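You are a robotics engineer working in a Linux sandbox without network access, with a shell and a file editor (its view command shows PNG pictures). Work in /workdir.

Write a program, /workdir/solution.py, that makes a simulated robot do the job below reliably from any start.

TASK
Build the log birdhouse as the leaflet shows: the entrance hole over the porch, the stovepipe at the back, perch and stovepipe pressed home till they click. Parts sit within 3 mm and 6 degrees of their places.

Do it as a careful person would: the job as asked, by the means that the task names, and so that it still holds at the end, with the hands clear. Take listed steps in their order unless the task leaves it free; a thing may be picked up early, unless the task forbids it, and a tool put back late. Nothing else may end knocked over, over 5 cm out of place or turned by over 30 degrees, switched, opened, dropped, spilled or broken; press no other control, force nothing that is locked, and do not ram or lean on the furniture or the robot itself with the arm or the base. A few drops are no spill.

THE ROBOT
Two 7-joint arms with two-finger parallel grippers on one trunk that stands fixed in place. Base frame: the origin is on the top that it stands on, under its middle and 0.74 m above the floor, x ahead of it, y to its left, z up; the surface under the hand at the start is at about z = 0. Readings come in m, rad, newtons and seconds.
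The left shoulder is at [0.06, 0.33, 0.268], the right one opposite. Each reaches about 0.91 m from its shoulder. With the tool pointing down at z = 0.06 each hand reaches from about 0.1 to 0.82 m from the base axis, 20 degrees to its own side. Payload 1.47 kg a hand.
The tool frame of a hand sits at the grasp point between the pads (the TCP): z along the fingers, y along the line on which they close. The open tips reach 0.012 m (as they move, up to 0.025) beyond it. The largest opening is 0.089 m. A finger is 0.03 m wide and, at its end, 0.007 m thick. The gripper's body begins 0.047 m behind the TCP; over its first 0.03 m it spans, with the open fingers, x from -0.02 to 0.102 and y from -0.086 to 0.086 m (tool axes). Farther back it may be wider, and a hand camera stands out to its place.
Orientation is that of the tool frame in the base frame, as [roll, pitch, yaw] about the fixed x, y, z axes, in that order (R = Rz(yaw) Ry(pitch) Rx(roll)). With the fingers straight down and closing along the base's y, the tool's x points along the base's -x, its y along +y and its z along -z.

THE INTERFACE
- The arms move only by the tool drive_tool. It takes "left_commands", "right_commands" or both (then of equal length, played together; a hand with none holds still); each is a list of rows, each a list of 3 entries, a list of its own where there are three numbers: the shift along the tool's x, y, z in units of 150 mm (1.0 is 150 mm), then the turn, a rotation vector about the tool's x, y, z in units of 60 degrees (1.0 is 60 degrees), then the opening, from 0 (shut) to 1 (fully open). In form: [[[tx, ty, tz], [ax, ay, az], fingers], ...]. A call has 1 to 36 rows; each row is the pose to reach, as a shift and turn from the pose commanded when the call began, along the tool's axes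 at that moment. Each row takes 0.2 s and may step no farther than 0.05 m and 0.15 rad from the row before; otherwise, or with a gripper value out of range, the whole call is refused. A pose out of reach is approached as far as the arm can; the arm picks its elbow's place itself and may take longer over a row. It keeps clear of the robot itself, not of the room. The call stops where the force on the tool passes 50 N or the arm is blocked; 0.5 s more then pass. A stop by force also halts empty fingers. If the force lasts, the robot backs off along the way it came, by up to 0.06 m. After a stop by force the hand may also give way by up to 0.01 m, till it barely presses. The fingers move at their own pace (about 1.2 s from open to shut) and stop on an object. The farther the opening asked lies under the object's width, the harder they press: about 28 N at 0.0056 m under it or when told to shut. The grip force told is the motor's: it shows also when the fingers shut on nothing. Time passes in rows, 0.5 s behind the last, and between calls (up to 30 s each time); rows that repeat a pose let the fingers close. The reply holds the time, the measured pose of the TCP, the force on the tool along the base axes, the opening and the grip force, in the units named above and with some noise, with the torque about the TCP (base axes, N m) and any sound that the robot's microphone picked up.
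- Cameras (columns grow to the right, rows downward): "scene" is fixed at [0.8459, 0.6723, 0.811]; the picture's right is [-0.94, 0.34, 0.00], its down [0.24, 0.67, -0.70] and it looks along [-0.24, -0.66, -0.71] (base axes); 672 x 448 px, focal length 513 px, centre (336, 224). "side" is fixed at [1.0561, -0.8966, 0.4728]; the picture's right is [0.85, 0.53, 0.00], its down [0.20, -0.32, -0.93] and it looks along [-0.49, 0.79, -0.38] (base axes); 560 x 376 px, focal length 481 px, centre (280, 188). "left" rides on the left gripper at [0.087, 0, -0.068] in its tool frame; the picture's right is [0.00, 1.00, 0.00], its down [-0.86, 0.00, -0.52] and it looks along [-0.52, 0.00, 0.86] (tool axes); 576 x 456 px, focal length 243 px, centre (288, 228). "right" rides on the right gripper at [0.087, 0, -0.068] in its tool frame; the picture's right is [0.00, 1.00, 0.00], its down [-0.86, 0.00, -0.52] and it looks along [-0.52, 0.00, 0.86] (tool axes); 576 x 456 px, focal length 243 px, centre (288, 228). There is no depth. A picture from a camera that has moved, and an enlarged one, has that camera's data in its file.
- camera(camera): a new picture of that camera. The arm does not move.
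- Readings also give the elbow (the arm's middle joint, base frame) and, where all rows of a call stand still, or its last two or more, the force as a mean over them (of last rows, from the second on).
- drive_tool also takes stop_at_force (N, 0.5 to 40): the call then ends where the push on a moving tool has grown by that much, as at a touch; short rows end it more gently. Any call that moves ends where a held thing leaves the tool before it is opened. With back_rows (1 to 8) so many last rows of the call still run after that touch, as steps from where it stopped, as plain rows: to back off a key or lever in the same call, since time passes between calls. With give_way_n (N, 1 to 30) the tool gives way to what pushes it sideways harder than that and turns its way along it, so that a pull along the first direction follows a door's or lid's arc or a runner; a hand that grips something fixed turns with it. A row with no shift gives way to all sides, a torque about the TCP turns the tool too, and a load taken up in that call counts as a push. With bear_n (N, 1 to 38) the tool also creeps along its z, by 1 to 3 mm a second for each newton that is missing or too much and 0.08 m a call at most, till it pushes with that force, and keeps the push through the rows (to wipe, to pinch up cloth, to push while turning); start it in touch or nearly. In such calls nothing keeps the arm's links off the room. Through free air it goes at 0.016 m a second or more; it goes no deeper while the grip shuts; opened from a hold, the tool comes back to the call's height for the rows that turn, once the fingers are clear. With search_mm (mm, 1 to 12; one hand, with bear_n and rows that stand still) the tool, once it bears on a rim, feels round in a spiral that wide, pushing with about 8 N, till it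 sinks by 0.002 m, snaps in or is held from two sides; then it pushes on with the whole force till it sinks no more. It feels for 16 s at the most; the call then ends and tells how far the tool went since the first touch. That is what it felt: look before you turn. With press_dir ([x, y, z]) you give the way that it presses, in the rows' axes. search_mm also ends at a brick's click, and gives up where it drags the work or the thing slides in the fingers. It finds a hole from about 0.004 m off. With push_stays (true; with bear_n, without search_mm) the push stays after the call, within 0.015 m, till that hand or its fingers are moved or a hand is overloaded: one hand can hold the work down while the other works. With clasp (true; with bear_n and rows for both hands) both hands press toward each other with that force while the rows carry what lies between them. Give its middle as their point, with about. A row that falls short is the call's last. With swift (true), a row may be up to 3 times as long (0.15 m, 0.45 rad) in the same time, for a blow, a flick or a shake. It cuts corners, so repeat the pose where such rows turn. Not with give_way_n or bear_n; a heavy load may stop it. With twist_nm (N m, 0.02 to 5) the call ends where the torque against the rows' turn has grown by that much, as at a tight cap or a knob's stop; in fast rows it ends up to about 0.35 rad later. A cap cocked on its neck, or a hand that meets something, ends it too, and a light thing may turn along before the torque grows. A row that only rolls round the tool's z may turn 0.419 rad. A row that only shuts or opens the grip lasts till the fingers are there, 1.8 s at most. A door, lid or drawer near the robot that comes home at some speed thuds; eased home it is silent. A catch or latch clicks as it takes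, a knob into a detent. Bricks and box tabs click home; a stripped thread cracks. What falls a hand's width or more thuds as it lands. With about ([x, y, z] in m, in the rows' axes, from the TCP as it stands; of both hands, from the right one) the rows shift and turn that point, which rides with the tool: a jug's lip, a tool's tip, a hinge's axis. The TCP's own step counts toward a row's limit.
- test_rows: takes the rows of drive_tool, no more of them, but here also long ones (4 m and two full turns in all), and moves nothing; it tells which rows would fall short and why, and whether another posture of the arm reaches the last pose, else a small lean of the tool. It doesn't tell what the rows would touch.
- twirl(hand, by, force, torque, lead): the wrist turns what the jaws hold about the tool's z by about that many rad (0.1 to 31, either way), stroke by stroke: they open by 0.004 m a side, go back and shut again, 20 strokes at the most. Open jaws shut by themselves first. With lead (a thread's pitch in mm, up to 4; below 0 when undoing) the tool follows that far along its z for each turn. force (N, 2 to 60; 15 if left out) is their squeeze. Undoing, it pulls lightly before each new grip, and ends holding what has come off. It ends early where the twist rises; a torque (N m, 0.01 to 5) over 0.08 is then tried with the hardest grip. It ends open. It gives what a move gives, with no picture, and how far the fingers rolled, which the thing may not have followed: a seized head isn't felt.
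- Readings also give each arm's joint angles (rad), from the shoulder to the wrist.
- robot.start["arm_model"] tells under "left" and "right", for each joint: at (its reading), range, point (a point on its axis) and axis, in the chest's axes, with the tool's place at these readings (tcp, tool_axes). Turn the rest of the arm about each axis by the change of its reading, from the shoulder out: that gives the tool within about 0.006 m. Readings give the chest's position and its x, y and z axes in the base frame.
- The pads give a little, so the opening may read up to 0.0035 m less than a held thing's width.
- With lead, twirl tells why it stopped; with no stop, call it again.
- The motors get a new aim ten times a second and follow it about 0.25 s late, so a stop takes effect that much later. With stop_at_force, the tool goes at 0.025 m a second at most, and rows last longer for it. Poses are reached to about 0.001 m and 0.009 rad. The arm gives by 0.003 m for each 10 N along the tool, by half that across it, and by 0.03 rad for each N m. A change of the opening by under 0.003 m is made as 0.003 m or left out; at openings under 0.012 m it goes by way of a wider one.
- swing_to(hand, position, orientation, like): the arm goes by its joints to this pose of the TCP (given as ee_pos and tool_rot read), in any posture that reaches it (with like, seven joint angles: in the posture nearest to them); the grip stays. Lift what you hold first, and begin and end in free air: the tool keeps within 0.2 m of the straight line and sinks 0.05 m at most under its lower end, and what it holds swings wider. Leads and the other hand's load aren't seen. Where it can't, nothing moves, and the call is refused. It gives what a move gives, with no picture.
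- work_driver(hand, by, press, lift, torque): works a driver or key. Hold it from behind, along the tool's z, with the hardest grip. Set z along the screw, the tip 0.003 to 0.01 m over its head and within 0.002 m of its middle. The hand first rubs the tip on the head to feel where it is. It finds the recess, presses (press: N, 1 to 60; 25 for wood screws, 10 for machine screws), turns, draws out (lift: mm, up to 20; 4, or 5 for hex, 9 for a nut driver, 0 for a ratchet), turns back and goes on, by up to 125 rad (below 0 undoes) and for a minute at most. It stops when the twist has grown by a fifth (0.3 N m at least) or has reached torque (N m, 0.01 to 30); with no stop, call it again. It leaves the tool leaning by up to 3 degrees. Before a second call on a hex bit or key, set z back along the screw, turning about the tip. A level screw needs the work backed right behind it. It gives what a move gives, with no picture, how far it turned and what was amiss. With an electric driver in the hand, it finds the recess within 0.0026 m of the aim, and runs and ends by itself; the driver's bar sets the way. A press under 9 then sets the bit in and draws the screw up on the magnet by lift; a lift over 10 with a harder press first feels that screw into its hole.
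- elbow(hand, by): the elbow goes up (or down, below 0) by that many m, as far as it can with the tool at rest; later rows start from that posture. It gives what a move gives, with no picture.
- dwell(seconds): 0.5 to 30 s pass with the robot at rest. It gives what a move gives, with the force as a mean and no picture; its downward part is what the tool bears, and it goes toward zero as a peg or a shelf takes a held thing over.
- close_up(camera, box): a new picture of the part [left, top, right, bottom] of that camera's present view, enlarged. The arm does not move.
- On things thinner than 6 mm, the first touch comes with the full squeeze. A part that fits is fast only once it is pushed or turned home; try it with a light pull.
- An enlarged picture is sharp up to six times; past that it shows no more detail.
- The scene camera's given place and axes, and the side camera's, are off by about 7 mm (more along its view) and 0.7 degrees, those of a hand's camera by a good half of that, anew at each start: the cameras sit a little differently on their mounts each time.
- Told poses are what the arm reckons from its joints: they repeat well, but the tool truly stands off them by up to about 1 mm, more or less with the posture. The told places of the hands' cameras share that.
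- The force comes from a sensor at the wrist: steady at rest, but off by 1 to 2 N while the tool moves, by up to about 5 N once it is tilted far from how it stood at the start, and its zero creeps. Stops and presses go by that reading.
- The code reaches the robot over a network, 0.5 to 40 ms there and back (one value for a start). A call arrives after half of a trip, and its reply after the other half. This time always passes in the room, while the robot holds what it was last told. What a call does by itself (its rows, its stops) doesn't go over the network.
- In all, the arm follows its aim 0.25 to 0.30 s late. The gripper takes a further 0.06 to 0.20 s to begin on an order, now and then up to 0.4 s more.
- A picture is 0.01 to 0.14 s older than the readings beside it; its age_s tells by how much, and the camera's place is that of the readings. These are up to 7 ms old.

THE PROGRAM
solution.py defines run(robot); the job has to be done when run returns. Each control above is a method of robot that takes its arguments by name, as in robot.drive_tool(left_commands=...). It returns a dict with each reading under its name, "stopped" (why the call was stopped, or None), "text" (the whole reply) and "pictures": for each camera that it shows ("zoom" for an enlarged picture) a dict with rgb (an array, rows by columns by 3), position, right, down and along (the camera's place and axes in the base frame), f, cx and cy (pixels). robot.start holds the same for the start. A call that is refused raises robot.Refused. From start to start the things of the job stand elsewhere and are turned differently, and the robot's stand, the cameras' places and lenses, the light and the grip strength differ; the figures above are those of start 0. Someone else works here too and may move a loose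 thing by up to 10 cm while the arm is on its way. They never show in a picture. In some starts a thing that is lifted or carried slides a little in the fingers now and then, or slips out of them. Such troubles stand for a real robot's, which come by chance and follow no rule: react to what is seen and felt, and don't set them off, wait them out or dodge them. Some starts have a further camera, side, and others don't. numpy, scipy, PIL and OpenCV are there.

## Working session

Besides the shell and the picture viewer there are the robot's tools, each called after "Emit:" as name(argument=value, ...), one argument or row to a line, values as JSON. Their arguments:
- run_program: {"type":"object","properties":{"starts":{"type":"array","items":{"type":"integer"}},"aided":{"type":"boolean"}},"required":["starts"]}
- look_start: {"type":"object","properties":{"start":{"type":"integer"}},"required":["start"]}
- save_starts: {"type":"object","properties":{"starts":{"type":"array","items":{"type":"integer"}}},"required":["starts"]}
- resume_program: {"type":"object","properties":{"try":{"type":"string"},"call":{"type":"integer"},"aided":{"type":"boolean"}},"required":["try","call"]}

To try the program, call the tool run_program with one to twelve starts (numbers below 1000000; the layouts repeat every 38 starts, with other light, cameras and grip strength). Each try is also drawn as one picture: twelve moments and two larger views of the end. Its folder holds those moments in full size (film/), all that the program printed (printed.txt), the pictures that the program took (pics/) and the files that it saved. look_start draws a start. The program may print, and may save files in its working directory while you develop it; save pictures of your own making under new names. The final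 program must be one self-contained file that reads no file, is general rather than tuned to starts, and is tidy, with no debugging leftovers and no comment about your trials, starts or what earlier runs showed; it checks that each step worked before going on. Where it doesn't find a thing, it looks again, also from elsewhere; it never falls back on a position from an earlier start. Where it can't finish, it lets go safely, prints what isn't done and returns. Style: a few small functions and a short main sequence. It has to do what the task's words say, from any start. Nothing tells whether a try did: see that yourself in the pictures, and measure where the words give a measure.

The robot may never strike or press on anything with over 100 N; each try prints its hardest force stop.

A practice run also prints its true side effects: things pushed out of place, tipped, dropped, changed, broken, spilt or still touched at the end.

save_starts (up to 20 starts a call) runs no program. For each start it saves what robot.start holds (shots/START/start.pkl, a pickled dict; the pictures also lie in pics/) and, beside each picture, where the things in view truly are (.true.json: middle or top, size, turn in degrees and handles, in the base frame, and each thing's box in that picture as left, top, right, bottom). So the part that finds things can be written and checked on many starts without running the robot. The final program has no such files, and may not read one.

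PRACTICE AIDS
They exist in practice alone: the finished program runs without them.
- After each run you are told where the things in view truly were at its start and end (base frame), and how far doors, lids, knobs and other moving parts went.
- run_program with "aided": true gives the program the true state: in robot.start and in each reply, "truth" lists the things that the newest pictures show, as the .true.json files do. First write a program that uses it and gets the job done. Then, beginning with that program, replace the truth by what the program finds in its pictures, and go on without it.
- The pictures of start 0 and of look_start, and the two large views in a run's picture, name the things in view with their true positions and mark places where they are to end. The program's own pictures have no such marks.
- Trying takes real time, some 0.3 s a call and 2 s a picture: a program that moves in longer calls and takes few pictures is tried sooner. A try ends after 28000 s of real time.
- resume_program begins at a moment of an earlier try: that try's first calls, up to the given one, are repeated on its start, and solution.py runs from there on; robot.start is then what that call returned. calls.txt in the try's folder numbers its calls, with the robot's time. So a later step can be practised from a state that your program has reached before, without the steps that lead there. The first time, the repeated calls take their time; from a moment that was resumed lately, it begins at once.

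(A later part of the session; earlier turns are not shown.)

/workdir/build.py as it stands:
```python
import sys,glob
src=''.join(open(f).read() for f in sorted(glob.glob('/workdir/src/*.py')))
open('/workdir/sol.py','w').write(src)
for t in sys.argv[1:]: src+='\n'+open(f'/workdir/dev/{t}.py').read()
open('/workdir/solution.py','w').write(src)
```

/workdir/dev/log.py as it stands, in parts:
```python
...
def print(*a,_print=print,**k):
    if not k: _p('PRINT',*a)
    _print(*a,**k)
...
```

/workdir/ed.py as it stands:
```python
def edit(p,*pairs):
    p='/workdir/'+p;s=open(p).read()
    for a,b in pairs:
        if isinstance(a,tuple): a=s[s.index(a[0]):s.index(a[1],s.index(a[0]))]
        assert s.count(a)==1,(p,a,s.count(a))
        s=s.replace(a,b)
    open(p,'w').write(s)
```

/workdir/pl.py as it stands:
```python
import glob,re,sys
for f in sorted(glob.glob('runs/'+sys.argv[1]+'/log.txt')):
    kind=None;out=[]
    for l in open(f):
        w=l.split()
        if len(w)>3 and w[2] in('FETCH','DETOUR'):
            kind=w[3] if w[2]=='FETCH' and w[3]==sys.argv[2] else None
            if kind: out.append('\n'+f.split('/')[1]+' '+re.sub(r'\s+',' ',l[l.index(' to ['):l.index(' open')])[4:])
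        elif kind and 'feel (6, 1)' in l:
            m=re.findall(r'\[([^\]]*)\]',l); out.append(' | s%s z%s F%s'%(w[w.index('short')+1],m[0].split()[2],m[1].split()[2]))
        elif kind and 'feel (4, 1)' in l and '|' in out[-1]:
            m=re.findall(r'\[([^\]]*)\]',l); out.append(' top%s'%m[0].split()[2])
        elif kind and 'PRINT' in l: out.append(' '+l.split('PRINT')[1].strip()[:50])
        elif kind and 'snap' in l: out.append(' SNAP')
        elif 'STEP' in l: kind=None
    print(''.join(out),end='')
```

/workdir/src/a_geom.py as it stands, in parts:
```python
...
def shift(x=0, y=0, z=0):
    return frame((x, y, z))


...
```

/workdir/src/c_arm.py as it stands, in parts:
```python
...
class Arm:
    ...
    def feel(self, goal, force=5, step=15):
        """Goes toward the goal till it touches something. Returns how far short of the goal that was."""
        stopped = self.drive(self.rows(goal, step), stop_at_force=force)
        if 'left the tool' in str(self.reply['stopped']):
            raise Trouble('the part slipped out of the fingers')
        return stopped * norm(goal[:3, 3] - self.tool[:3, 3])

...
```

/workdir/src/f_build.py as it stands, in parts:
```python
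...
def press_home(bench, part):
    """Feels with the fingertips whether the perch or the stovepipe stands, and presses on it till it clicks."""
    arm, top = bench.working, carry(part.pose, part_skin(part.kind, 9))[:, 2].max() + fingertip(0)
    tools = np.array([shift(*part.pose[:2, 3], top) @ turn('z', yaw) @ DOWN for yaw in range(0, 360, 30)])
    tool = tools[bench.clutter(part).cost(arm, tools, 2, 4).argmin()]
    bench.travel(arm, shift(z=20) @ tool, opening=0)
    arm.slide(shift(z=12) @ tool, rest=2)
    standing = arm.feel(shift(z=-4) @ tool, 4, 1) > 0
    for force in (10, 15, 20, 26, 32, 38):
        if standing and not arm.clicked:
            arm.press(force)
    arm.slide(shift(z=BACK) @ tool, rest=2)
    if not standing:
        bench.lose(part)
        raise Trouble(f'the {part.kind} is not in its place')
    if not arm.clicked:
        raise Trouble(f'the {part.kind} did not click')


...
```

View /workdir/v/a.png

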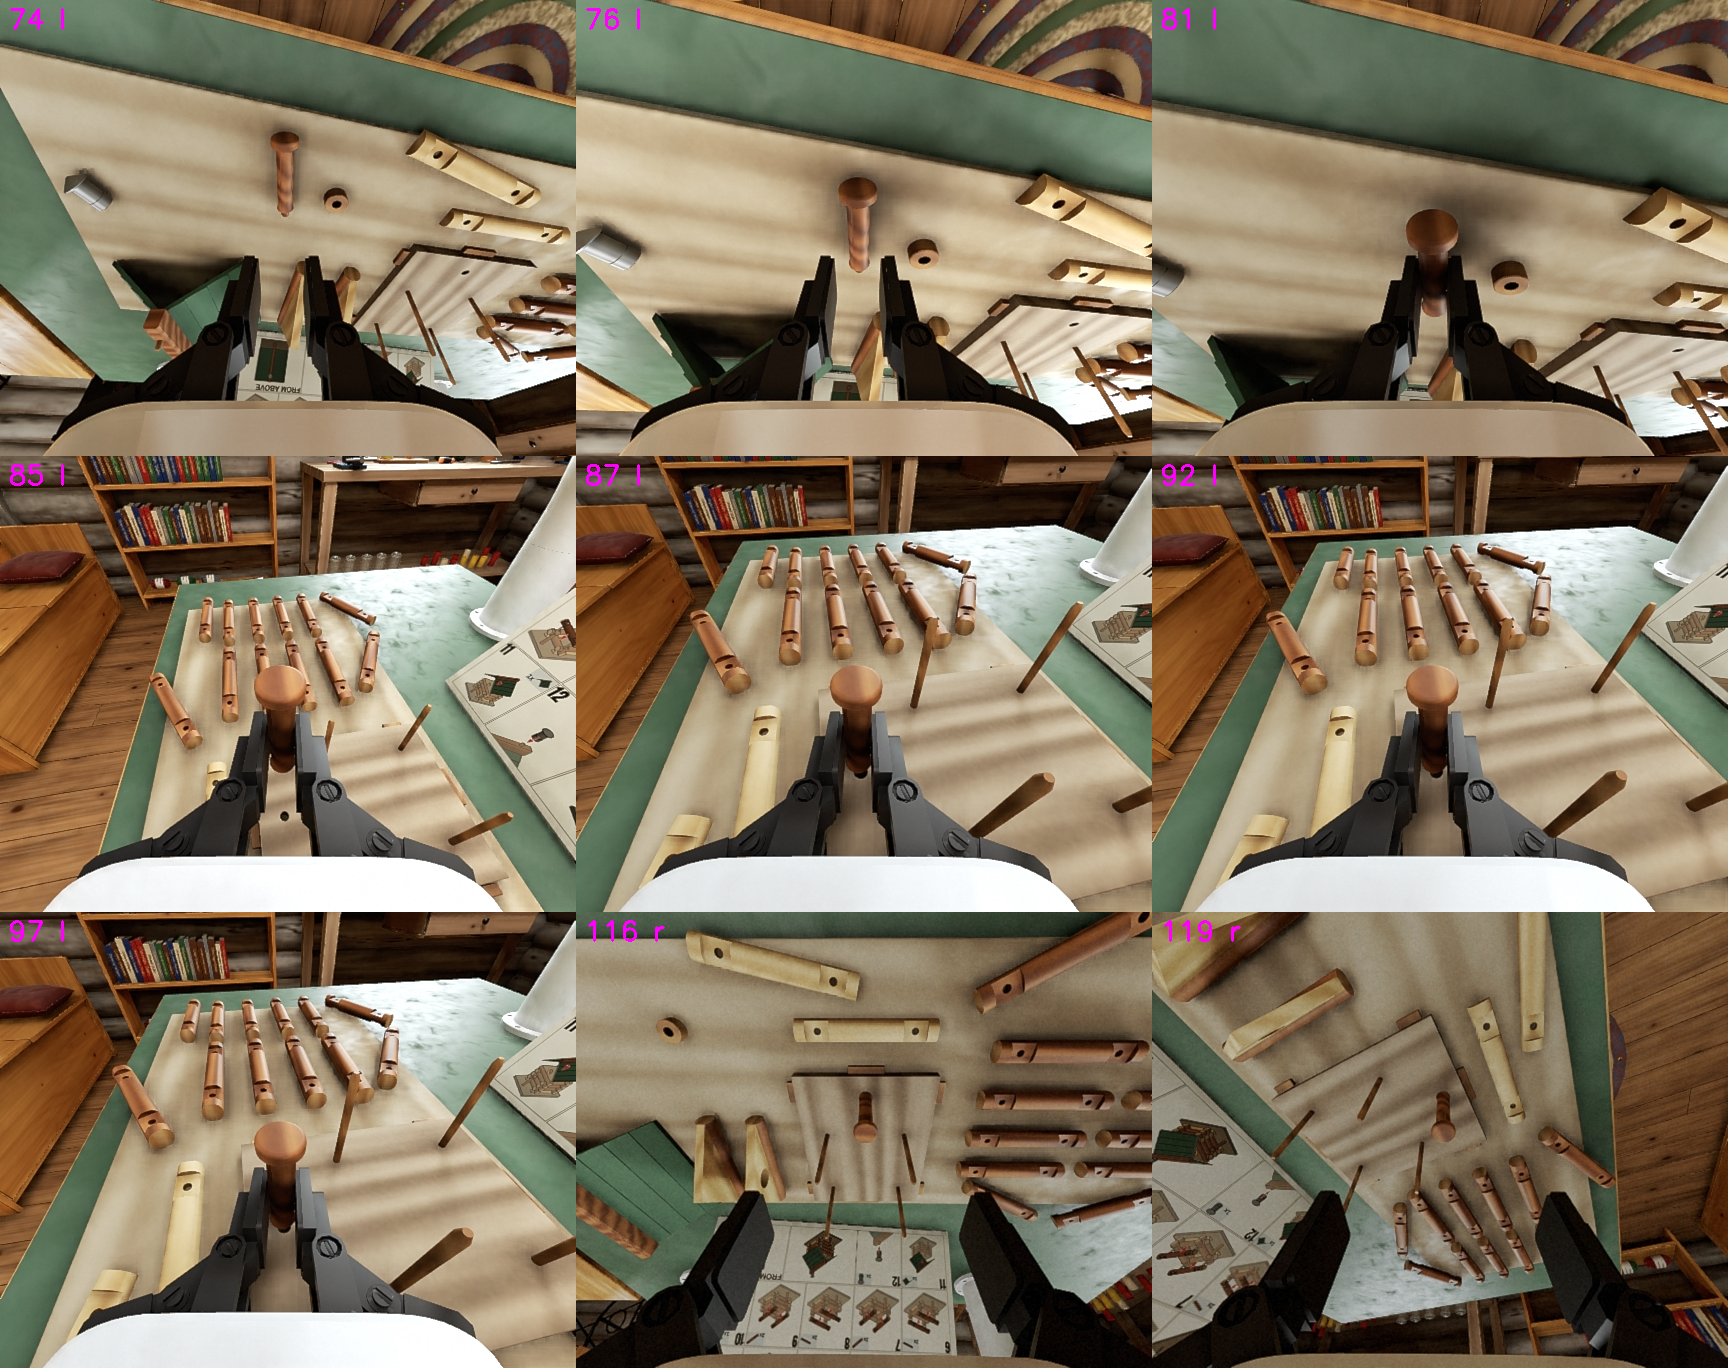

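```bash
cd /workdir && python3 - <<'E'
from ed import edit
edit('src/f_build.py',("standing = arm.feel(shift(z=-4) @ tool, 4, 1) > 0","standing = arm.feel(shift(z=-14) @ tool, 4, 1) > 6"))
E
python3 build.py log && sed -n '/^def press_home/,/^def back_out/p' src/f_build.py
```

```text
def press_home(bench, part):
    """Feels with the fingertips whether the perch or the stovepipe stands, and presses on it till it clicks."""
    arm, top = bench.working, carry(part.pose, part_skin(part.kind, 9))[:, 2].max() + fingertip(0)
    tools = np.array([shift(*part.pose[:2, 3], top) @ turn('z', yaw) @ DOWN for yaw in range(0, 360, 30)])
    tool = tools[bench.clutter(part).cost(arm, tools, 2, 4).argmin()]
    bench.travel(arm, shift(z=20) @ tool, opening=0)
    arm.slide(shift(z=12) @ tool, rest=2)
    standing = arm.feel(shift(z=-14) @ tool, 4, 1) > 6
    for force in (10, 15, 20, 26, 32, 38):
        if standing and not arm.clicked:
            arm.press(force)
    arm.slide(shift(z=BACK) @ tool, rest=2)
    if not standing:
        bench.lose(part)
        raise Trouble(f'the {part.kind} is not in its place')
    if not arm.clicked:
        raise Trouble(f'the {part.kind} did not click')


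def back_out(bench):
```

Emit:
run_program(
  starts=[28],
)

```text
start 28: the program ran to its end; ended at 883 s after 626 calls; force stops 0; side effects: none; picture: runs/056_start28/film.png
truly, at the start (base frame, m): split sill log middle [0.685, 0.026, 0.014], turned -102.0 degrees; split sill log middle [0.634, -0.05, 0.014], turned 90.0 degrees; notched log middle [0.693, -0.212, 0.02], turned 118.0 degrees; notched log middle [0.66, -0.439, 0.02], turned -90.0 degrees; notched log middle [0.616, -0.25, 0.02], turned 90.0 degrees; notched log middle [0.616, -0.42, 0.02], turned 90.0 degrees; notched log middle [0.562, -0.25, 0.02], turned 90.0 degrees; notched log middle [0.562, -0.42, 0.02], turned 90.0 degrees; notched log middle [0.508, -0.25, 0.02], turned 90.0 degrees; notched log middle [0.508, -0.42, 0.02], turned 90.0 degrees; notched log middle [0.454, -0.25, 0.02], turned 90.0 degrees; notched log middle [0.454, -0.42, 0.02], turned 90.0 degrees; notched log middle [0.385, -0.262, 0.02], turned 61.0 degrees; notched log middle [0.367, -0.431, 0.02], turned 120.0 degrees; entrance gable middle [0.465, 0.085, 0.049], turned -180.0 degrees; plain gable middle [0.465, 0.145, 0.049], turned -180.0 degrees
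truly, at the end (base frame, m): split sill log middle [0.464, -0.001, 0.026], turned 0.0 degrees; split sill log middle [0.464, -0.098, 0.026], turned -180.0 degrees; notched log middle [0.417, -0.05, 0.054], turned -90.0 degrees; notched log middle [0.464, -0.097, 0.086], turned 0.0 degrees; notched log middle [0.513, -0.05, 0.054], turned -90.0 degrees; notched log middle [0.465, -0.002, 0.086], turned 180.0 degrees; notched log middle [0.464, -0.002, 0.043], turned 0.0 degrees; notched log middle [0.512, -0.05, 0.075], turned -90.0 degrees; notched log middle [0.512, -0.05, 0.032], turned -90.0 degrees; notched log middle [0.464, -0.098, 0.065], turned 180.0 degrees; notched log middle [0.416, -0.05, 0.032], turned 90.0 degrees; notched log middle [0.464, -0.001, 0.065], turned -180.0 degrees; notched log middle [0.464, -0.097, 0.043], turned 0.0 degrees; notched log middle [0.417, -0.05, 0.075], turned -90.0 degrees; entrance gable middle [0.513, -0.049, 0.126], turned 90.0 degrees; plain gable middle [0.416, -0.049, 0.126], turned 90.0 degrees
sill: the sill is not in the fingers
END real 1439 leant 0
```

```bash
cd /workdir; python3 pl.py '056*' perch | cut -c1-200; python3 pl.py '056*' stovepipe | cut -c1-200; echo; sed -n '/STEP perch/,/STEP log/p' runs/056_start28/log.txt | cut -c1-170 | grep -v "  bed\|inhand" | head -70
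```

```text
056_start28 [563.7 -48.6 19.9] tilt 12/75 G [32.8 0. 20.5] | s6.6 z6.5 F-1.5 | s8.7 z8.7 F-0.4 | s0.0 z0.7 F-1.4 top12.9 SNAP

056_start28 [409.9 -48.3 189.4] tilt 29/55 G [18. 4. 22.6] | s0.0 z-0.3 F-0.9 top14.2 SNAP END real 1439 leant 0

  68   93s STEP perch
  68   93s FETCH perch left w14 cost 3.4 at [616.7 186.9  15.8] to [563.7 -48.6  19.9] tilt 12/75 G [32.8  0.  20.5] open 24 real 132
  74  132s  refine perch sup 0.96 [ 0.5 -0.1 -0.1 -0.   0.  -0.2] z 15.7 roll -0
  76  133s  refine perch sup 0.88 [ 0.9  0.   0.  -0.   0.  -0.1] z 15.8 roll -0
  77  135s  feel (6,) short 0.0 [-0.5 -0.2 -0.2] F [-0.3  0.6 -0.4]
  78  137s  feel (4, 1) short 0.0 [-0.5  0.3 -0.3] F [-0.3  0.9 -0.5]
  81  140s  fetched None gap 15.3 q3 -0.26
  90  153s  feel (6, 1) short 6.6 [-0.6 -0.1  6.5] F [-0.3  0.7 -1.5]
  95  159s  feel (6, 1) short 8.7 [-0.2 -0.4  8.7] F [-0.2  1.  -0.4]
 100  166s  feel (6, 1) short 0.0 [ 0.  -0.7  0.7] F [-0.8  0.6 -1.4]
 108  181s  feel (4, 1) short 12.9 [ 0.2 -0.5 12.9] F [-0.5  0.1  0.5]
 109  182s  press [10.0] None [564.9 -49.7 113.2] [-1.7  1.2 10.4]
 110  184s    !! heard snap
 110  184s  press [15.0] None [563.6 -49.1 112.2] [-1.   0.8 12.5]
 111  185s STEP sill
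 111  185s FETCH sill left w22 cost 3.6 at [682.6  28.    8.9] to [463.9  -0.2  20.1] tilt 0/0 G [10.  -0.  26.9] open 32 real 224
 114  191s  refine sill sup 0.92 [-0.5 -1.  -0.   0.   0.   0.2] z 8.9 roll -0
 116  193s  refine sill sup 0.88 [-0.4 -0.  -0.7 -0.7  0.1 -0.1] z 8.2 roll -1
 117  195s  feel (6,) short 0.0 [ 0.4 -0.5  0.1] F [-0.7  0.1  0.7]
 118  197s  feel (4, 1) short 0.0 [-0.2 -0.6  0.4] F [-0.7  0.1  0.1]
 121  200s  fetched None gap 22.1 q3 -0.02
 130  212s  feel (3.5, 1.5) short 0.0 [ 0.4 -0.1 -0.6] F [-0.5  0.  -0.3]
 131  215s  feel (8,) short 0.0 [ 0.1 -0.  -0.3] F [-0.4  0.5 -0.3]
 132  218s  feel (4, 1) short 3.0 [ 0.3 -0.   3. ] F [-0.1  0.3  0.3]
 135  220s  seat [-0.   0.6 -0.5  0.1  0.2  0.1] sup 0.93
 135  220s STEP sill
 135  220s DETOUR sill left w22 cost 5.5 at [631.8 -48.2   8.9] to [610.  240.    8.9] tilt 0/0 G [35.  -0.  26.9] open 32 real 271
 139  232s  refine sill sup 0.98 [-0.6 -0.6  0.  -0.   0.  -0.2] z 8.9 roll -0
 141  233s  refine sill sup 0.99 [-0. -0. -0.  0.  0. -0.] z 8.9 roll -0
 142  235s  feel (6,) short 0.0 [-0.1  0.1 -0.2] F [-0.2  0.4  0.1]
 143  238s  feel (4, 1) short 4.3 [1.2 0.1 4.1] F [-0.9  0.5  1. ]
 144  239s  fetched the sill is not in the fingers gap 0.0 q3 0.01
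 144  239s PRINT sill: the sill is not in the fingers
 144  239s LOSE sill [634.  -48.8  10.1]
 164  268s FOUND; missing [] [('si', 637, 10, 9, 0)]
 164  268s FETCH sill left w22 cost 1.2 at [636.8  10.    8.9] to [463.5 -96.2  19.9] tilt 0/0 G [-0.  -0.  26.9] open 32 real 326
 171  290s  refine sill sup 0.97 [-0.2 -0.2  0.1 -0.   0.  -0.6] z 8.9 roll -0
 173  292s  refine sill sup 0.95 [-0.8  0.  -0.  -0.   0.   0. ] z 8.9 roll -0
 174  294s  feel (6,) short 0.0 [-0.2  0.7 -0.1] F [ 0.2 -0.3 -0.1]
 175  296s  feel (4, 1) short 0.0 [-0.2  1.   0.7] F [0.3 0.  0. ]
 178  299s  fetched None gap 22.1 q3 0.02
 187  311s  feel (3.5, 1.5) short 0.0 [0.1 0.2 0.5] F [-0.3  0.1 -0.3]
 188  314s  feel (8,) short 0.0 [-0.   0.   0.4] F [-0.4  0.6 -0.1]
 189  317s  feel (4, 1) short 2.1 [-0.   0.1  2.1] F [-0.9  0.4  0.1]
 192  319s  seat [-0.2 -1.  -0.3 -0.   0.   0.2] sup 0.95
 192  319s STEP log
```

```bash
cd /workdir && python3 build.py && wc -l solution.py && grep -n "log.txt\|pickle\|open(" solution.py | head; tail -60 solution.py
```

```text
1790 solution.py
    move.part.pose, move.part.placed = seat, True
    return move.part


def check_seat(bench, part):
    """Looks whether the part is in its place, first from where the hand is."""
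    views = [bench.working.picture()]
    for bearing in (None, 0, 90):
        if bearing is not None:
            views.append(bench.look(part.pose[:3, 3] + (0, 0, 25), 230, [bearing + k for k in (20, -20, 160, 200)], 58))
        views = [view for view in views if view]
        for view in views:
            view.cover(bench.others(part))
        pose = align(part.shape, part.pose, views, (1.5, 1.5, 1.5, 1.5, 1.5, 1.5))
        distance, angle = apart(pose, part.pose)
        if support(part.shape, pose, views) > 0.6 and distance < 3 and angle < 5:
            part.pose = pose if part.kind == 'roof' else part.pose
            return
    part.pose, part.placed = pose, False
    if support(part.shape, pose, views) < 0.6:
        bench.lose(part)
    raise Trouble(f'the {part.kind} is not in its place')


def install(bench, name, seat):
    """Puts the named part in, in as many moves and attempts as it takes."""
    part, troubles = None, Counter()
    for _ in range(24):
        try:
            part = back_out(bench) or part
            part = part if part and part.placed else advance(bench, name, bench.bed(name).pose @ seat)
            if part:
                return (press_home if part.kind in PLUGS else check_seat)(bench, part)
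        except (Trouble, bench.refusal) as trouble:
            print(f'{name}: {trouble}')
            troubles[str(trouble)] += 1
            if troubles[str(trouble)] > 5:
                break
    raise Trouble(f'the {name} could not be put in')


def withdraw(bench):
    """Sets down what a hand still holds, and takes the hands clear."""
    for step in (back_out, Bench.park):
        try:
            step(bench)
        except (Trouble, bench.refusal) as trouble:
            print(trouble)


def run(robot):
    bench, steps = Bench(robot), list(STEPS)
    try:
        get_to_know(bench)
        while steps:
            install(bench, *steps[0])
            steps.pop(0)
    except Exception as trouble:
        print(f'Stopped: {trouble}. Not put in: {", ".join(name for name, _ in steps)}.')
    withdraw(bench)
```

Emit:
run_program(
  starts=[32,33,34,35,36,37],
)

```text
start 32: the program ran to its end; ended at 947 s after 644 calls; force stops 0; side effects: none; picture: runs/057_start32/film.png
truly, at the start (base frame, m): split sill log middle [0.693, -0.025, 0.014], turned -112.0 degrees; split sill log middle [0.623, -0.039, 0.014], turned 84.0 degrees; notched log middle [0.723, -0.209, 0.011], turned 88.0 degrees; notched log middle [0.67, -0.42, 0.02], turned 90.0 degrees; notched log middle [0.627, -0.228, 0.02], turned 81.0 degrees; notched log middle [0.616, -0.42, 0.02], turned 90.0 degrees; notched log middle [0.562, -0.25, 0.02], turned 90.0 degrees; notched log middle [0.562, -0.42, 0.02], turned 90.0 degrees; notched log middle [0.508, -0.25, 0.02], turned 90.0 degrees; notched log middle [0.508, -0.42, 0.02], turned 90.0 degrees; notched log middle [0.454, -0.25, 0.02], turned 90.0 degrees; notched log middle [0.454, -0.42, 0.02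], turned 90.0 degrees; notched log middle [0.373, -0.282, 0.02], turned -103.0 degrees; notched log middle [0.368, -0.454, 0.02], turned -91.0 degrees; entrance gable middle [0.558, 0.17, 0.049], turned 100.0 degrees; plain gable middle [0.412, 0.141, 0.049], turned 165.0 degrees
truly, at the end (base frame, m): split sill log middle [0.466, -0.002, 0.026], turned 0.0 degrees; split sill log middle [0.465, -0.098, 0.026], turned 180.0 degrees; notched log middle [0.466, -0.098, 0.086], turned 180.0 degrees; notched log middle [0.465, -0.002, 0.086], turned 180.0 degrees; notched log middle [0.514, -0.049, 0.054], turned 90.0 degrees; notched log middle [0.513, -0.05, 0.075], turned -90.0 degrees; notched log middle [0.514, -0.05, 0.032], turned -90.0 degrees; notched log middle [0.465, -0.097, 0.065], turned 180.0 degrees; notched log middle [0.417, -0.05, 0.032], turned 90.0 degrees; notched log middle [0.465, -0.001, 0.065], turned 180.0 degrees; notched log middle [0.466, -0.002, 0.043], turned 0.0 degrees; notched log middle [0.417, -0.05, 0.054], turned -90.0 degrees; notched log middle [0.465, -0.098, 0.043], turned 180.0 degrees; notched log middle [0.418, -0.05, 0.075], turned 90.0 degrees; entrance gable middle [0.514, -0.05, 0.126], turned 90.0 degrees; plain gable middle [0.417, -0.05, 0.126], turned 90.0 degrees
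log: the log is not where it was

start 33: the program ran to its end; ended at 942 s after 661 calls; force stops 0; side effects: none; picture: runs/057_start33/film.png
truly, at the start (base frame, m): split sill log middle [0.686, 0.05, 0.014], turned 90.0 degrees; split sill log middle [0.634, 0.05, 0.014], turned 90.0 degrees; notched log middle [0.703, -0.133, 0.02], turned 92.0 degrees; notched log middle [0.731, -0.363, 0.011], turned 89.0 degrees; notched log middle [0.616, -0.15, 0.02], turned 90.0 degrees; notched log middle [0.616, -0.32, 0.02], turned 90.0 degrees; notched log middle [0.562, -0.15, 0.02], turned 90.0 degrees; notched log middle [0.562, -0.32, 0.02], turned 90.0 degrees; notched log middle [0.508, -0.15, 0.02], turned 90.0 degrees; notched log middle [0.508, -0.32, 0.02], turned 90.0 degrees; notched log middle [0.454, -0.15, 0.02], turned 90.0 degrees; notched log middle [0.461, -0.383, 0.02], turned -85.0 degrees; notched log middle [0.319, -0.103, 0.011], turned 74.0 degrees; notched log middle [0.393, -0.364, 0.02], turned 76.0 degrees; entrance gable middle [0.465, 0.185, 0.049], turned 180.0 degrees; plain gable middle [0.436, 0.259, 0.049], turned 31.0 degrees
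truly, at the end (base frame, m): split sill log middle [0.465, 0.002, 0.026], turned 0.0 degrees; split sill log middle [0.466, 0.098, 0.026], turned 0.0 degrees; notched log middle [0.417, 0.049, 0.054], turned 90.0 degrees; notched log middle [0.465, 0.002, 0.086], turned 180.0 degrees; notched log middle [0.513, 0.05, 0.054], turned -90.0 degrees; notched log middle [0.513, 0.05, 0.075], turned -90.0 degrees; notched log middle [0.465, 0.002, 0.043], turned 0.0 degrees; notched log middle [0.466, 0.002, 0.065], turned -180.0 degrees; notched log middle [0.513, 0.049, 0.032], turned -90.0 degrees; notched log middle [0.465, 0.097, 0.065], turned -180.0 degrees; notched log middle [0.465, 0.098, 0.043], turned -180.0 degrees; notched log middle [0.465, 0.098, 0.086], turned 0.0 degrees; notched log middle [0.417, 0.049, 0.032], turned 90.0 degrees; notched log middle [0.418, 0.05, 0.075], turned 90.0 degrees; entrance gable middle [0.513, 0.05, 0.126], turned 90.0 degrees; plain gable middle [0.416, 0.051, 0.126], turned -90.0 degrees
log: the log is not where it was

start 34: the program ran to its end; ended at 1017 s after 706 calls; force stops 0; side effects: none; picture: runs/057_start34/film.png
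truly, at the start (base frame, m): split sill log middle [0.706, -0.13, 0.014], turned 62.0 degrees; split sill log middle [0.623, -0.09, 0.014], turned 92.0 degrees; notched log middle [0.743, -0.329, 0.011], turned -91.0 degrees; notched log middle [0.686, -0.483, 0.02], turned -79.0 degrees; notched log middle [0.616, -0.25, 0.02], turned 90.0 degrees; notched log middle [0.616, -0.42, 0.02], turned 90.0 degrees; notched log middle [0.562, -0.25, 0.02], turned 90.0 degrees; notched log middle [0.562, -0.42, 0.02], turned 90.0 degrees; notched log middle [0.508, -0.25, 0.02], turned 90.0 degrees; notched log middle [0.508, -0.42, 0.02], turned 90.0 degrees; notched log middle [0.454, -0.25, 0.02], turned 90.0 degrees; notched log middle [0.449, -0.512, 0.018], turned 98.0 degrees; notched log middle [0.358, -0.296, 0.019], turned 3.0 degrees; notched log middle [0.4, -0.42, 0.02], turned 90.0 degrees; entrance gable middle [0.557, 0.124, 0.049], turned -125.0 degrees; plain gable middle [0.413, 0.147, 0.049], turned 4.0 degrees
truly, at the end (base frame, m): split sill log middle [0.465, -0.098, 0.026], turned 0.0 degrees; split sill log middle [0.464, -0.002, 0.026], turned 1.0 degrees; notched log middle [0.513, -0.05, 0.075], turned 90.0 degrees; notched log middle [0.465, -0.098, 0.086], turned -180.0 degrees; notched log middle [0.465, -0.099, 0.043], turned -180.0 degrees; notched log middle [0.417, -0.051, 0.075], turned -90.0 degrees; notched log middle [0.464, -0.002, 0.043], turned 0.0 degrees; notched log middle [0.465, -0.098, 0.065], turned -179.0 degrees; notched log middle [0.513, -0.05, 0.032], turned -89.0 degrees; notched log middle [0.465, -0.001, 0.065], turned -180.0 degrees; notched log middle [0.417, -0.051, 0.032], turned 90.0 degrees; notched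 log middle [0.464, -0.002, 0.086], turned -180.0 degrees; notched log middle [0.513, -0.05, 0.054], turned -90.0 degrees; notched log middle [0.417, -0.051, 0.054], turned -90.0 degrees; entrance gable middle [0.513, -0.05, 0.126], turned 90.0 degrees; plain gable middle [0.417, -0.05, 0.126], turned -90.0 degrees
log: the right arm was stopped (stopped (right hand): the held thing left the tool; the commanded pose is now the measured one)
roof: the left arm was stopped (stopped in row 1 (left hand): the held thing left the tool; the commanded pose is now the measured one)

start 35: the program ran to its end; ended at 967 s after 665 calls; force stops 0; side effects: none; picture: runs/057_start35/film.png
truly, at the start (base frame, m): split sill log middle [0.686, -0.05, 0.014], turned 90.0 degrees; split sill log middle [0.634, -0.05, 0.014], turned 90.0 degrees; notched log middle [0.67, -0.25, 0.02], turned 90.0 degrees; notched log middle [0.67, -0.42, 0.02], turned 90.0 degrees; notched log middle [0.616, -0.25, 0.02], turned 90.0 degrees; notched log middle [0.616, -0.42, 0.02], turned 90.0 degrees; notched log middle [0.562, -0.25, 0.02], turned 90.0 degrees; notched log middle [0.562, -0.42, 0.02], turned 90.0 degrees; notched log middle [0.508, -0.25, 0.02], turned 90.0 degrees; notched log middle [0.508, -0.42, 0.02], turned 90.0 degrees; notched log middle [0.454, -0.25, 0.02], turned 90.0 degrees; notched log middle [0.454, -0.42, 0.02], turned 90.0 degrees; notched log middle [0.361, -0.259, 0.019], turned -125.0 degrees; notched log middle [0.376, -0.467, 0.02], turned 54.0 degrees; entrance gable middle [0.465, 0.085, 0.049], turned -180.0 degrees; plain gable middle [0.465, 0.145, 0.049], turned -180.0 degrees
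truly, at the end (base frame, m): split sill log middle [0.465, -0.098, 0.026], turned -1.0 degrees; split sill log middle [0.465, -0.002, 0.026], turned 0.0 degrees; notched log middle [0.417, -0.05, 0.054], turned -91.0 degrees; notched log middle [0.465, -0.002, 0.086], turned 179.0 degrees; notched log middle [0.512, -0.05, 0.054], turned -91.0 degrees; notched log middle [0.416, -0.05, 0.075], turned -91.0 degrees; notched log middle [0.466, -0.002, 0.043], turned 0.0 degrees; notched log middle [0.512, -0.051, 0.075], turned -91.0 degrees; notched log middle [0.513, -0.05, 0.032], turned -91.0 degrees; notched log middle [0.464, -0.099, 0.065], turned 179.0 degrees; notched log middle [0.417, -0.05, 0.032], turned 89.0 degrees; notched log middle [0.465, -0.002, 0.065], turned 180.0 degrees; notched log middle [0.464, -0.099, 0.043], turned 180.0 degrees; notched log middle [0.464, -0.098, 0.086], turned -1.0 degrees; entrance gable middle [0.513, -0.05, 0.126], turned 90.0 degrees; plain gable middle [0.417, -0.05, 0.126], turned 90.0 degrees
sill: the sill is not where it was

start 36: the program ran to its end; ended at 942 s after 662 calls; force stops 0; side effects: none; picture: runs/057_start36/film.png
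truly, at the start (base frame, m): split sill log middle [0.71, 0.015, 0.013], turned -75.0 degrees; split sill log middle [0.634, -0.05, 0.014], turned 90.0 degrees; notched log middle [0.691, -0.19, 0.02], turned 92.0 degrees; notched log middle [0.68, -0.358, 0.02], turned 112.0 degrees; notched log middle [0.616, -0.25, 0.02], turned 90.0 degrees; notched log middle [0.616, -0.42, 0.02], turned 90.0 degrees; notched log middle [0.562, -0.25, 0.02], turned 90.0 degrees; notched log middle [0.562, -0.42, 0.02], turned 90.0 degrees; notched log middle [0.508, -0.25, 0.02], turned 90.0 degrees; notched log middle [0.508, -0.42, 0.02], turned 90.0 degrees; notched log middle [0.454, -0.25, 0.02], turned 90.0 degrees; notched log middle [0.454, -0.42, 0.02], turned 90.0 degrees; notched log middle [0.321, -0.218, 0.011], turned 94.0 degrees; notched log middle [0.4, -0.42, 0.02], turned 90.0 degrees; entrance gable middle [0.408, 0.098, 0.049], turned 1.0 degrees; plain gable middle [0.465, 0.145, 0.049], turned -180.0 degrees
truly, at the end (base frame, m): split sill log middle [0.466, -0.001, 0.026], turned 180.0 degrees; split sill log middle [0.465, -0.097, 0.026], turned 0.0 degrees; notched log middle [0.417, -0.05, 0.054], turned 90.0 degrees; notched log middle [0.466, -0.001, 0.065], turned 180.0 degrees; notched log middle [0.513, -0.05, 0.054], turned -90.0 degrees; notched log middle [0.465, -0.098, 0.086], turned -180.0 degrees; notched log middle [0.466, -0.098, 0.043], turned 0.0 degrees; notched log middle [0.465, -0.001, 0.086], turned 180.0 degrees; notched log middle [0.513, -0.049, 0.032], turned -90.0 degrees; notched log middle [0.514, -0.049, 0.075], turned -90.0 degrees; notched log middle [0.465, -0.002, 0.043], turned -1.0 degrees; notched log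 middle [0.465, -0.098, 0.065], turned 179.0 degrees; notched log middle [0.417, -0.049, 0.032], turned 90.0 degrees; notched log middle [0.417, -0.049, 0.075], turned -91.0 degrees; entrance gable middle [0.513, -0.05, 0.126], turned -90.0 degrees; plain gable middle [0.416, -0.05, 0.126], turned 90.0 degrees
roof: the left arm was stopped (stopped in row 1 (left hand): the held thing left the tool; the commanded pose is now the measured one)

start 37: the program ran to its end; ended at 1109 s after 698 calls; force stops 0; side effects: none; picture: runs/057_start37/film.png
truly, at the start (base frame, m): split sill log middle [0.686, -0.05, 0.014], turned 90.0 degrees; split sill log middle [0.634, -0.05, 0.014], turned 90.0 degrees; notched log middle [0.67, -0.25, 0.02], turned 90.0 degrees; notched log middle [0.698, -0.403, 0.02], turned 90.0 degrees; notched log middle [0.616, -0.25, 0.02], turned 90.0 degrees; notched log middle [0.616, -0.42, 0.02], turned 90.0 degrees; notched log middle [0.562, -0.25, 0.02], turned 90.0 degrees; notched log middle [0.562, -0.42, 0.02], turned 90.0 degrees; notched log middle [0.508, -0.25, 0.02], turned 90.0 degrees; notched log middle [0.508, -0.42, 0.02], turned 90.0 degrees; notched log middle [0.454, -0.25, 0.02], turned 90.0 degrees; notched log middle [0.454, -0.42, 0.02], turned 90.0 degrees; notched log middle [0.339, -0.277, 0.011], turned -89.0 degrees; notched log middle [0.378, -0.508, 0.019], turned 50.0 degrees; entrance gable middle [0.465, 0.085, 0.049], turned -180.0 degrees; plain gable middle [0.542, 0.14, 0.049], turned -9.0 degrees
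truly, at the end (base frame, m): split sill log middle [0.466, -0.001, 0.026], turned 0.0 degrees; split sill log middle [0.466, -0.098, 0.026], turned 0.0 degrees; notched log middle [0.514, -0.05, 0.054], turned -90.0 degrees; notched log middle [0.417, -0.05, 0.075], turned -90.0 degrees; notched log middle [0.465, -0.097, 0.043], turned 180.0 degrees; notched log middle [0.513, -0.05, 0.075], turned -90.0 degrees; notched log middle [0.466, -0.002, 0.043], turned 0.0 degrees; notched log middle [0.465, -0.098, 0.065], turned -180.0 degrees; notched log middle [0.514, -0.05, 0.032], turned -90.0 degrees; notched log middle [0.466, -0.002, 0.065], turned -180.0 degrees; notched log middle [0.418, -0.05, 0.032], turned 90.0 degrees; notched log middle [0.418, -0.049, 0.054], turned -90.0 degrees; notched log middle [0.466, -0.097, 0.086], turned 0.0 degrees; notched log middle [0.465, -0.001, 0.086], turned -180.0 degrees; entrance gable middle [0.513, -0.05, 0.126], turned 90.0 degrees; plain gable middle [0.417, -0.049, 0.126], turned -90.0 degrees
log: the fingers met something beside the log
log: the log is not where it was
log: the log is not where it was
log: the log is not where it was
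log: the log is not where it was
```

View /workdir/runs/057_start32/film.png

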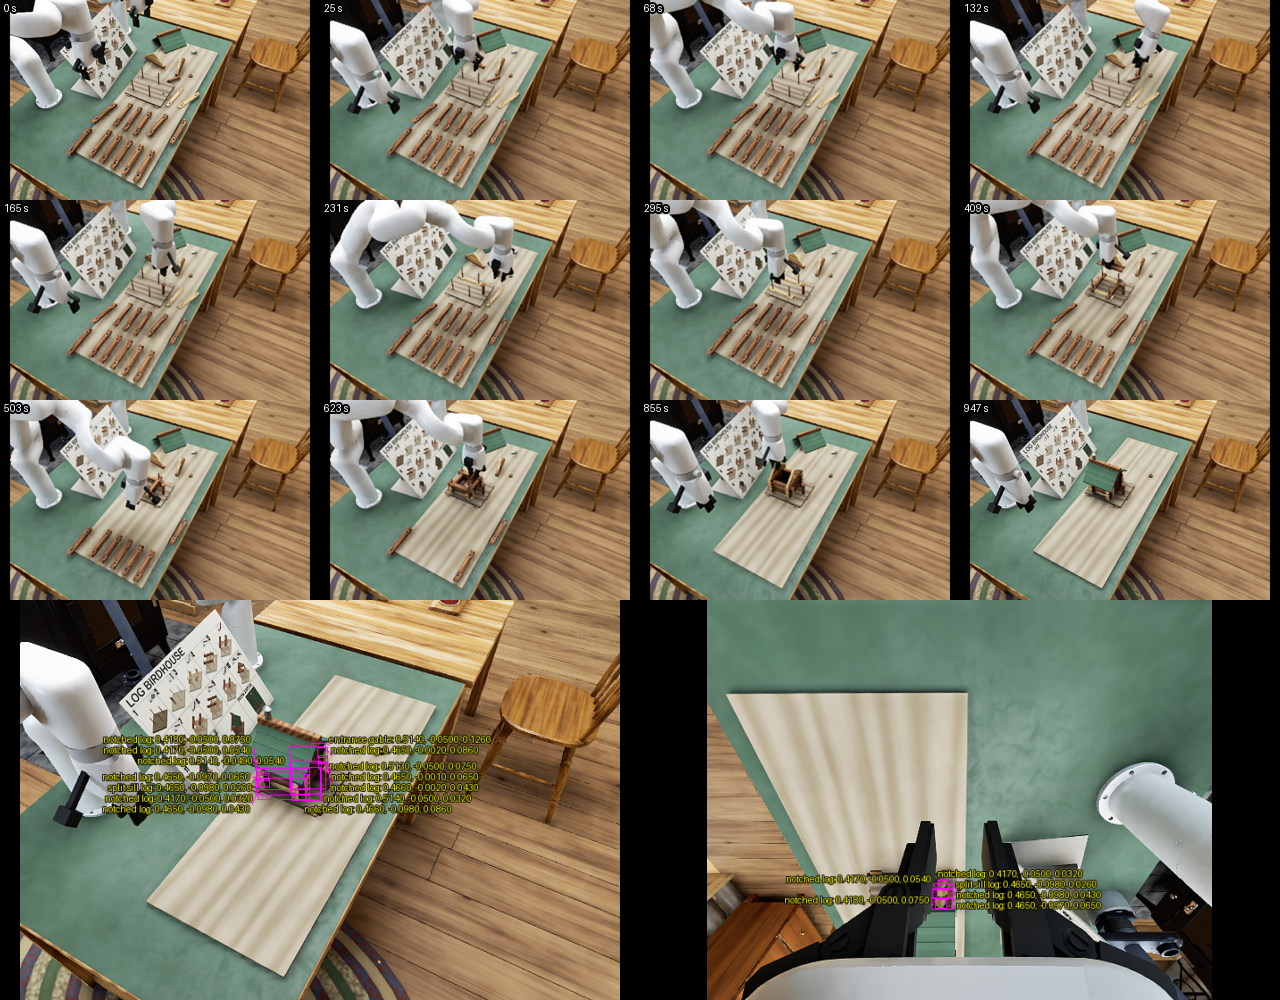

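```bash
cd /workdir && ls runs/057_start32 runs/057_start32/film && python3 -c "
from PIL import Image
import glob
for f in sorted(glob.glob('runs/057_start32/film/*'))[-4:]+['runs/057_start32/film.png']:
    try: print(f, Image.open(f).size)
    except Exception as e: print(f, e)
"; for k in 32 33 34 35 36 37; do echo == $k; cat runs/057_start$k/printed.txt; grep -ci click runs/057_start$k/calls.txt; done
```

```text
runs/057_start32:
calls.txt
film
film.png
pics
printed.txt
solution.py

runs/057_start32/film:
00_0s.png
01_25s.png
02_68s.png
03_132s.png
04_165s.png
05_231s.png
06_295s.png
07_409s.png
08_503s.png
09_623s.png
10_855s.png
11_947s.png
runs/057_start32/film/08_503s.png (640, 400)
runs/057_start32/film/09_623s.png (640, 400)
runs/057_start32/film/10_855s.png (640, 400)
runs/057_start32/film/11_947s.png (640, 400)
runs/057_start32/film.png (1280, 1000)
== 32
log: the log is not where it was
0
== 33
log: the log is not where it was
0
== 34
log: the right arm was stopped (stopped (right hand): the held thing left the tool; the commanded pose is now the measured one)
roof: the left arm was stopped (stopped in row 1 (left hand): the held thing left the tool; the commanded pose is now the measured one)
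0
== 35
sill: the sill is not where it was
0
== 36
roof: the left arm was stopped (stopped in row 1 (left hand): the held thing left the tool; the commanded pose is now the measured one)
0
== 37
log: the fingers met something beside the log
log: the log is not where it was
log: the log is not where it was
log: the log is not where it was
log: the log is not where it was
0
```

```bash
cd /workdir && cat > ends.py <<'EOF'
import sys, glob
from PIL import Image, ImageDraw
runs = sorted(glob.glob('runs/' + sys.argv[1]))
tiles = []
for r in runs:
    im = Image.open(sorted(glob.glob(r + '/film/*.png'))[-1]).convert('RGB')
    t = im.crop((170, 60, 420, 260)).resize((625, 500), Image.LANCZOS)
    ImageDraw.Draw(t).text((5, 5), r, fill=(255, 255, 0))
    tiles.append(t)
W = Image.new('RGB', (625 * 3, 500 * ((len(tiles) + 2) // 3)))
for i, t in enumerate(tiles):
    W.paste(t, (625 * (i % 3), 500 * (i // 3)))
W.save('v/ends.png')
EOF
python3 ends.py '057*'; tail -12 runs/057_start32/calls.txt | cut -c1-220; ls runs/057_start32/pics | tail -8
```

```text
632 926.5 s drive_tool
633 929.0 s swing_to
634 930.4 s drive_tool
635 931.6 s drive_tool
636 935.4 s drive_tool
637 936.9 s drive_tool
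638 938.5 s drive_tool
639 940.1 s drive_tool
640 941.3 s drive_tool
641 943.2 s swing_to
642 945.9 s swing_to
643 946.8 s drive_tool
664_left.json
664_left.png
669_left.json
669_left.png
674_left.json
674_left.png
676_left.json
676_left.png
```

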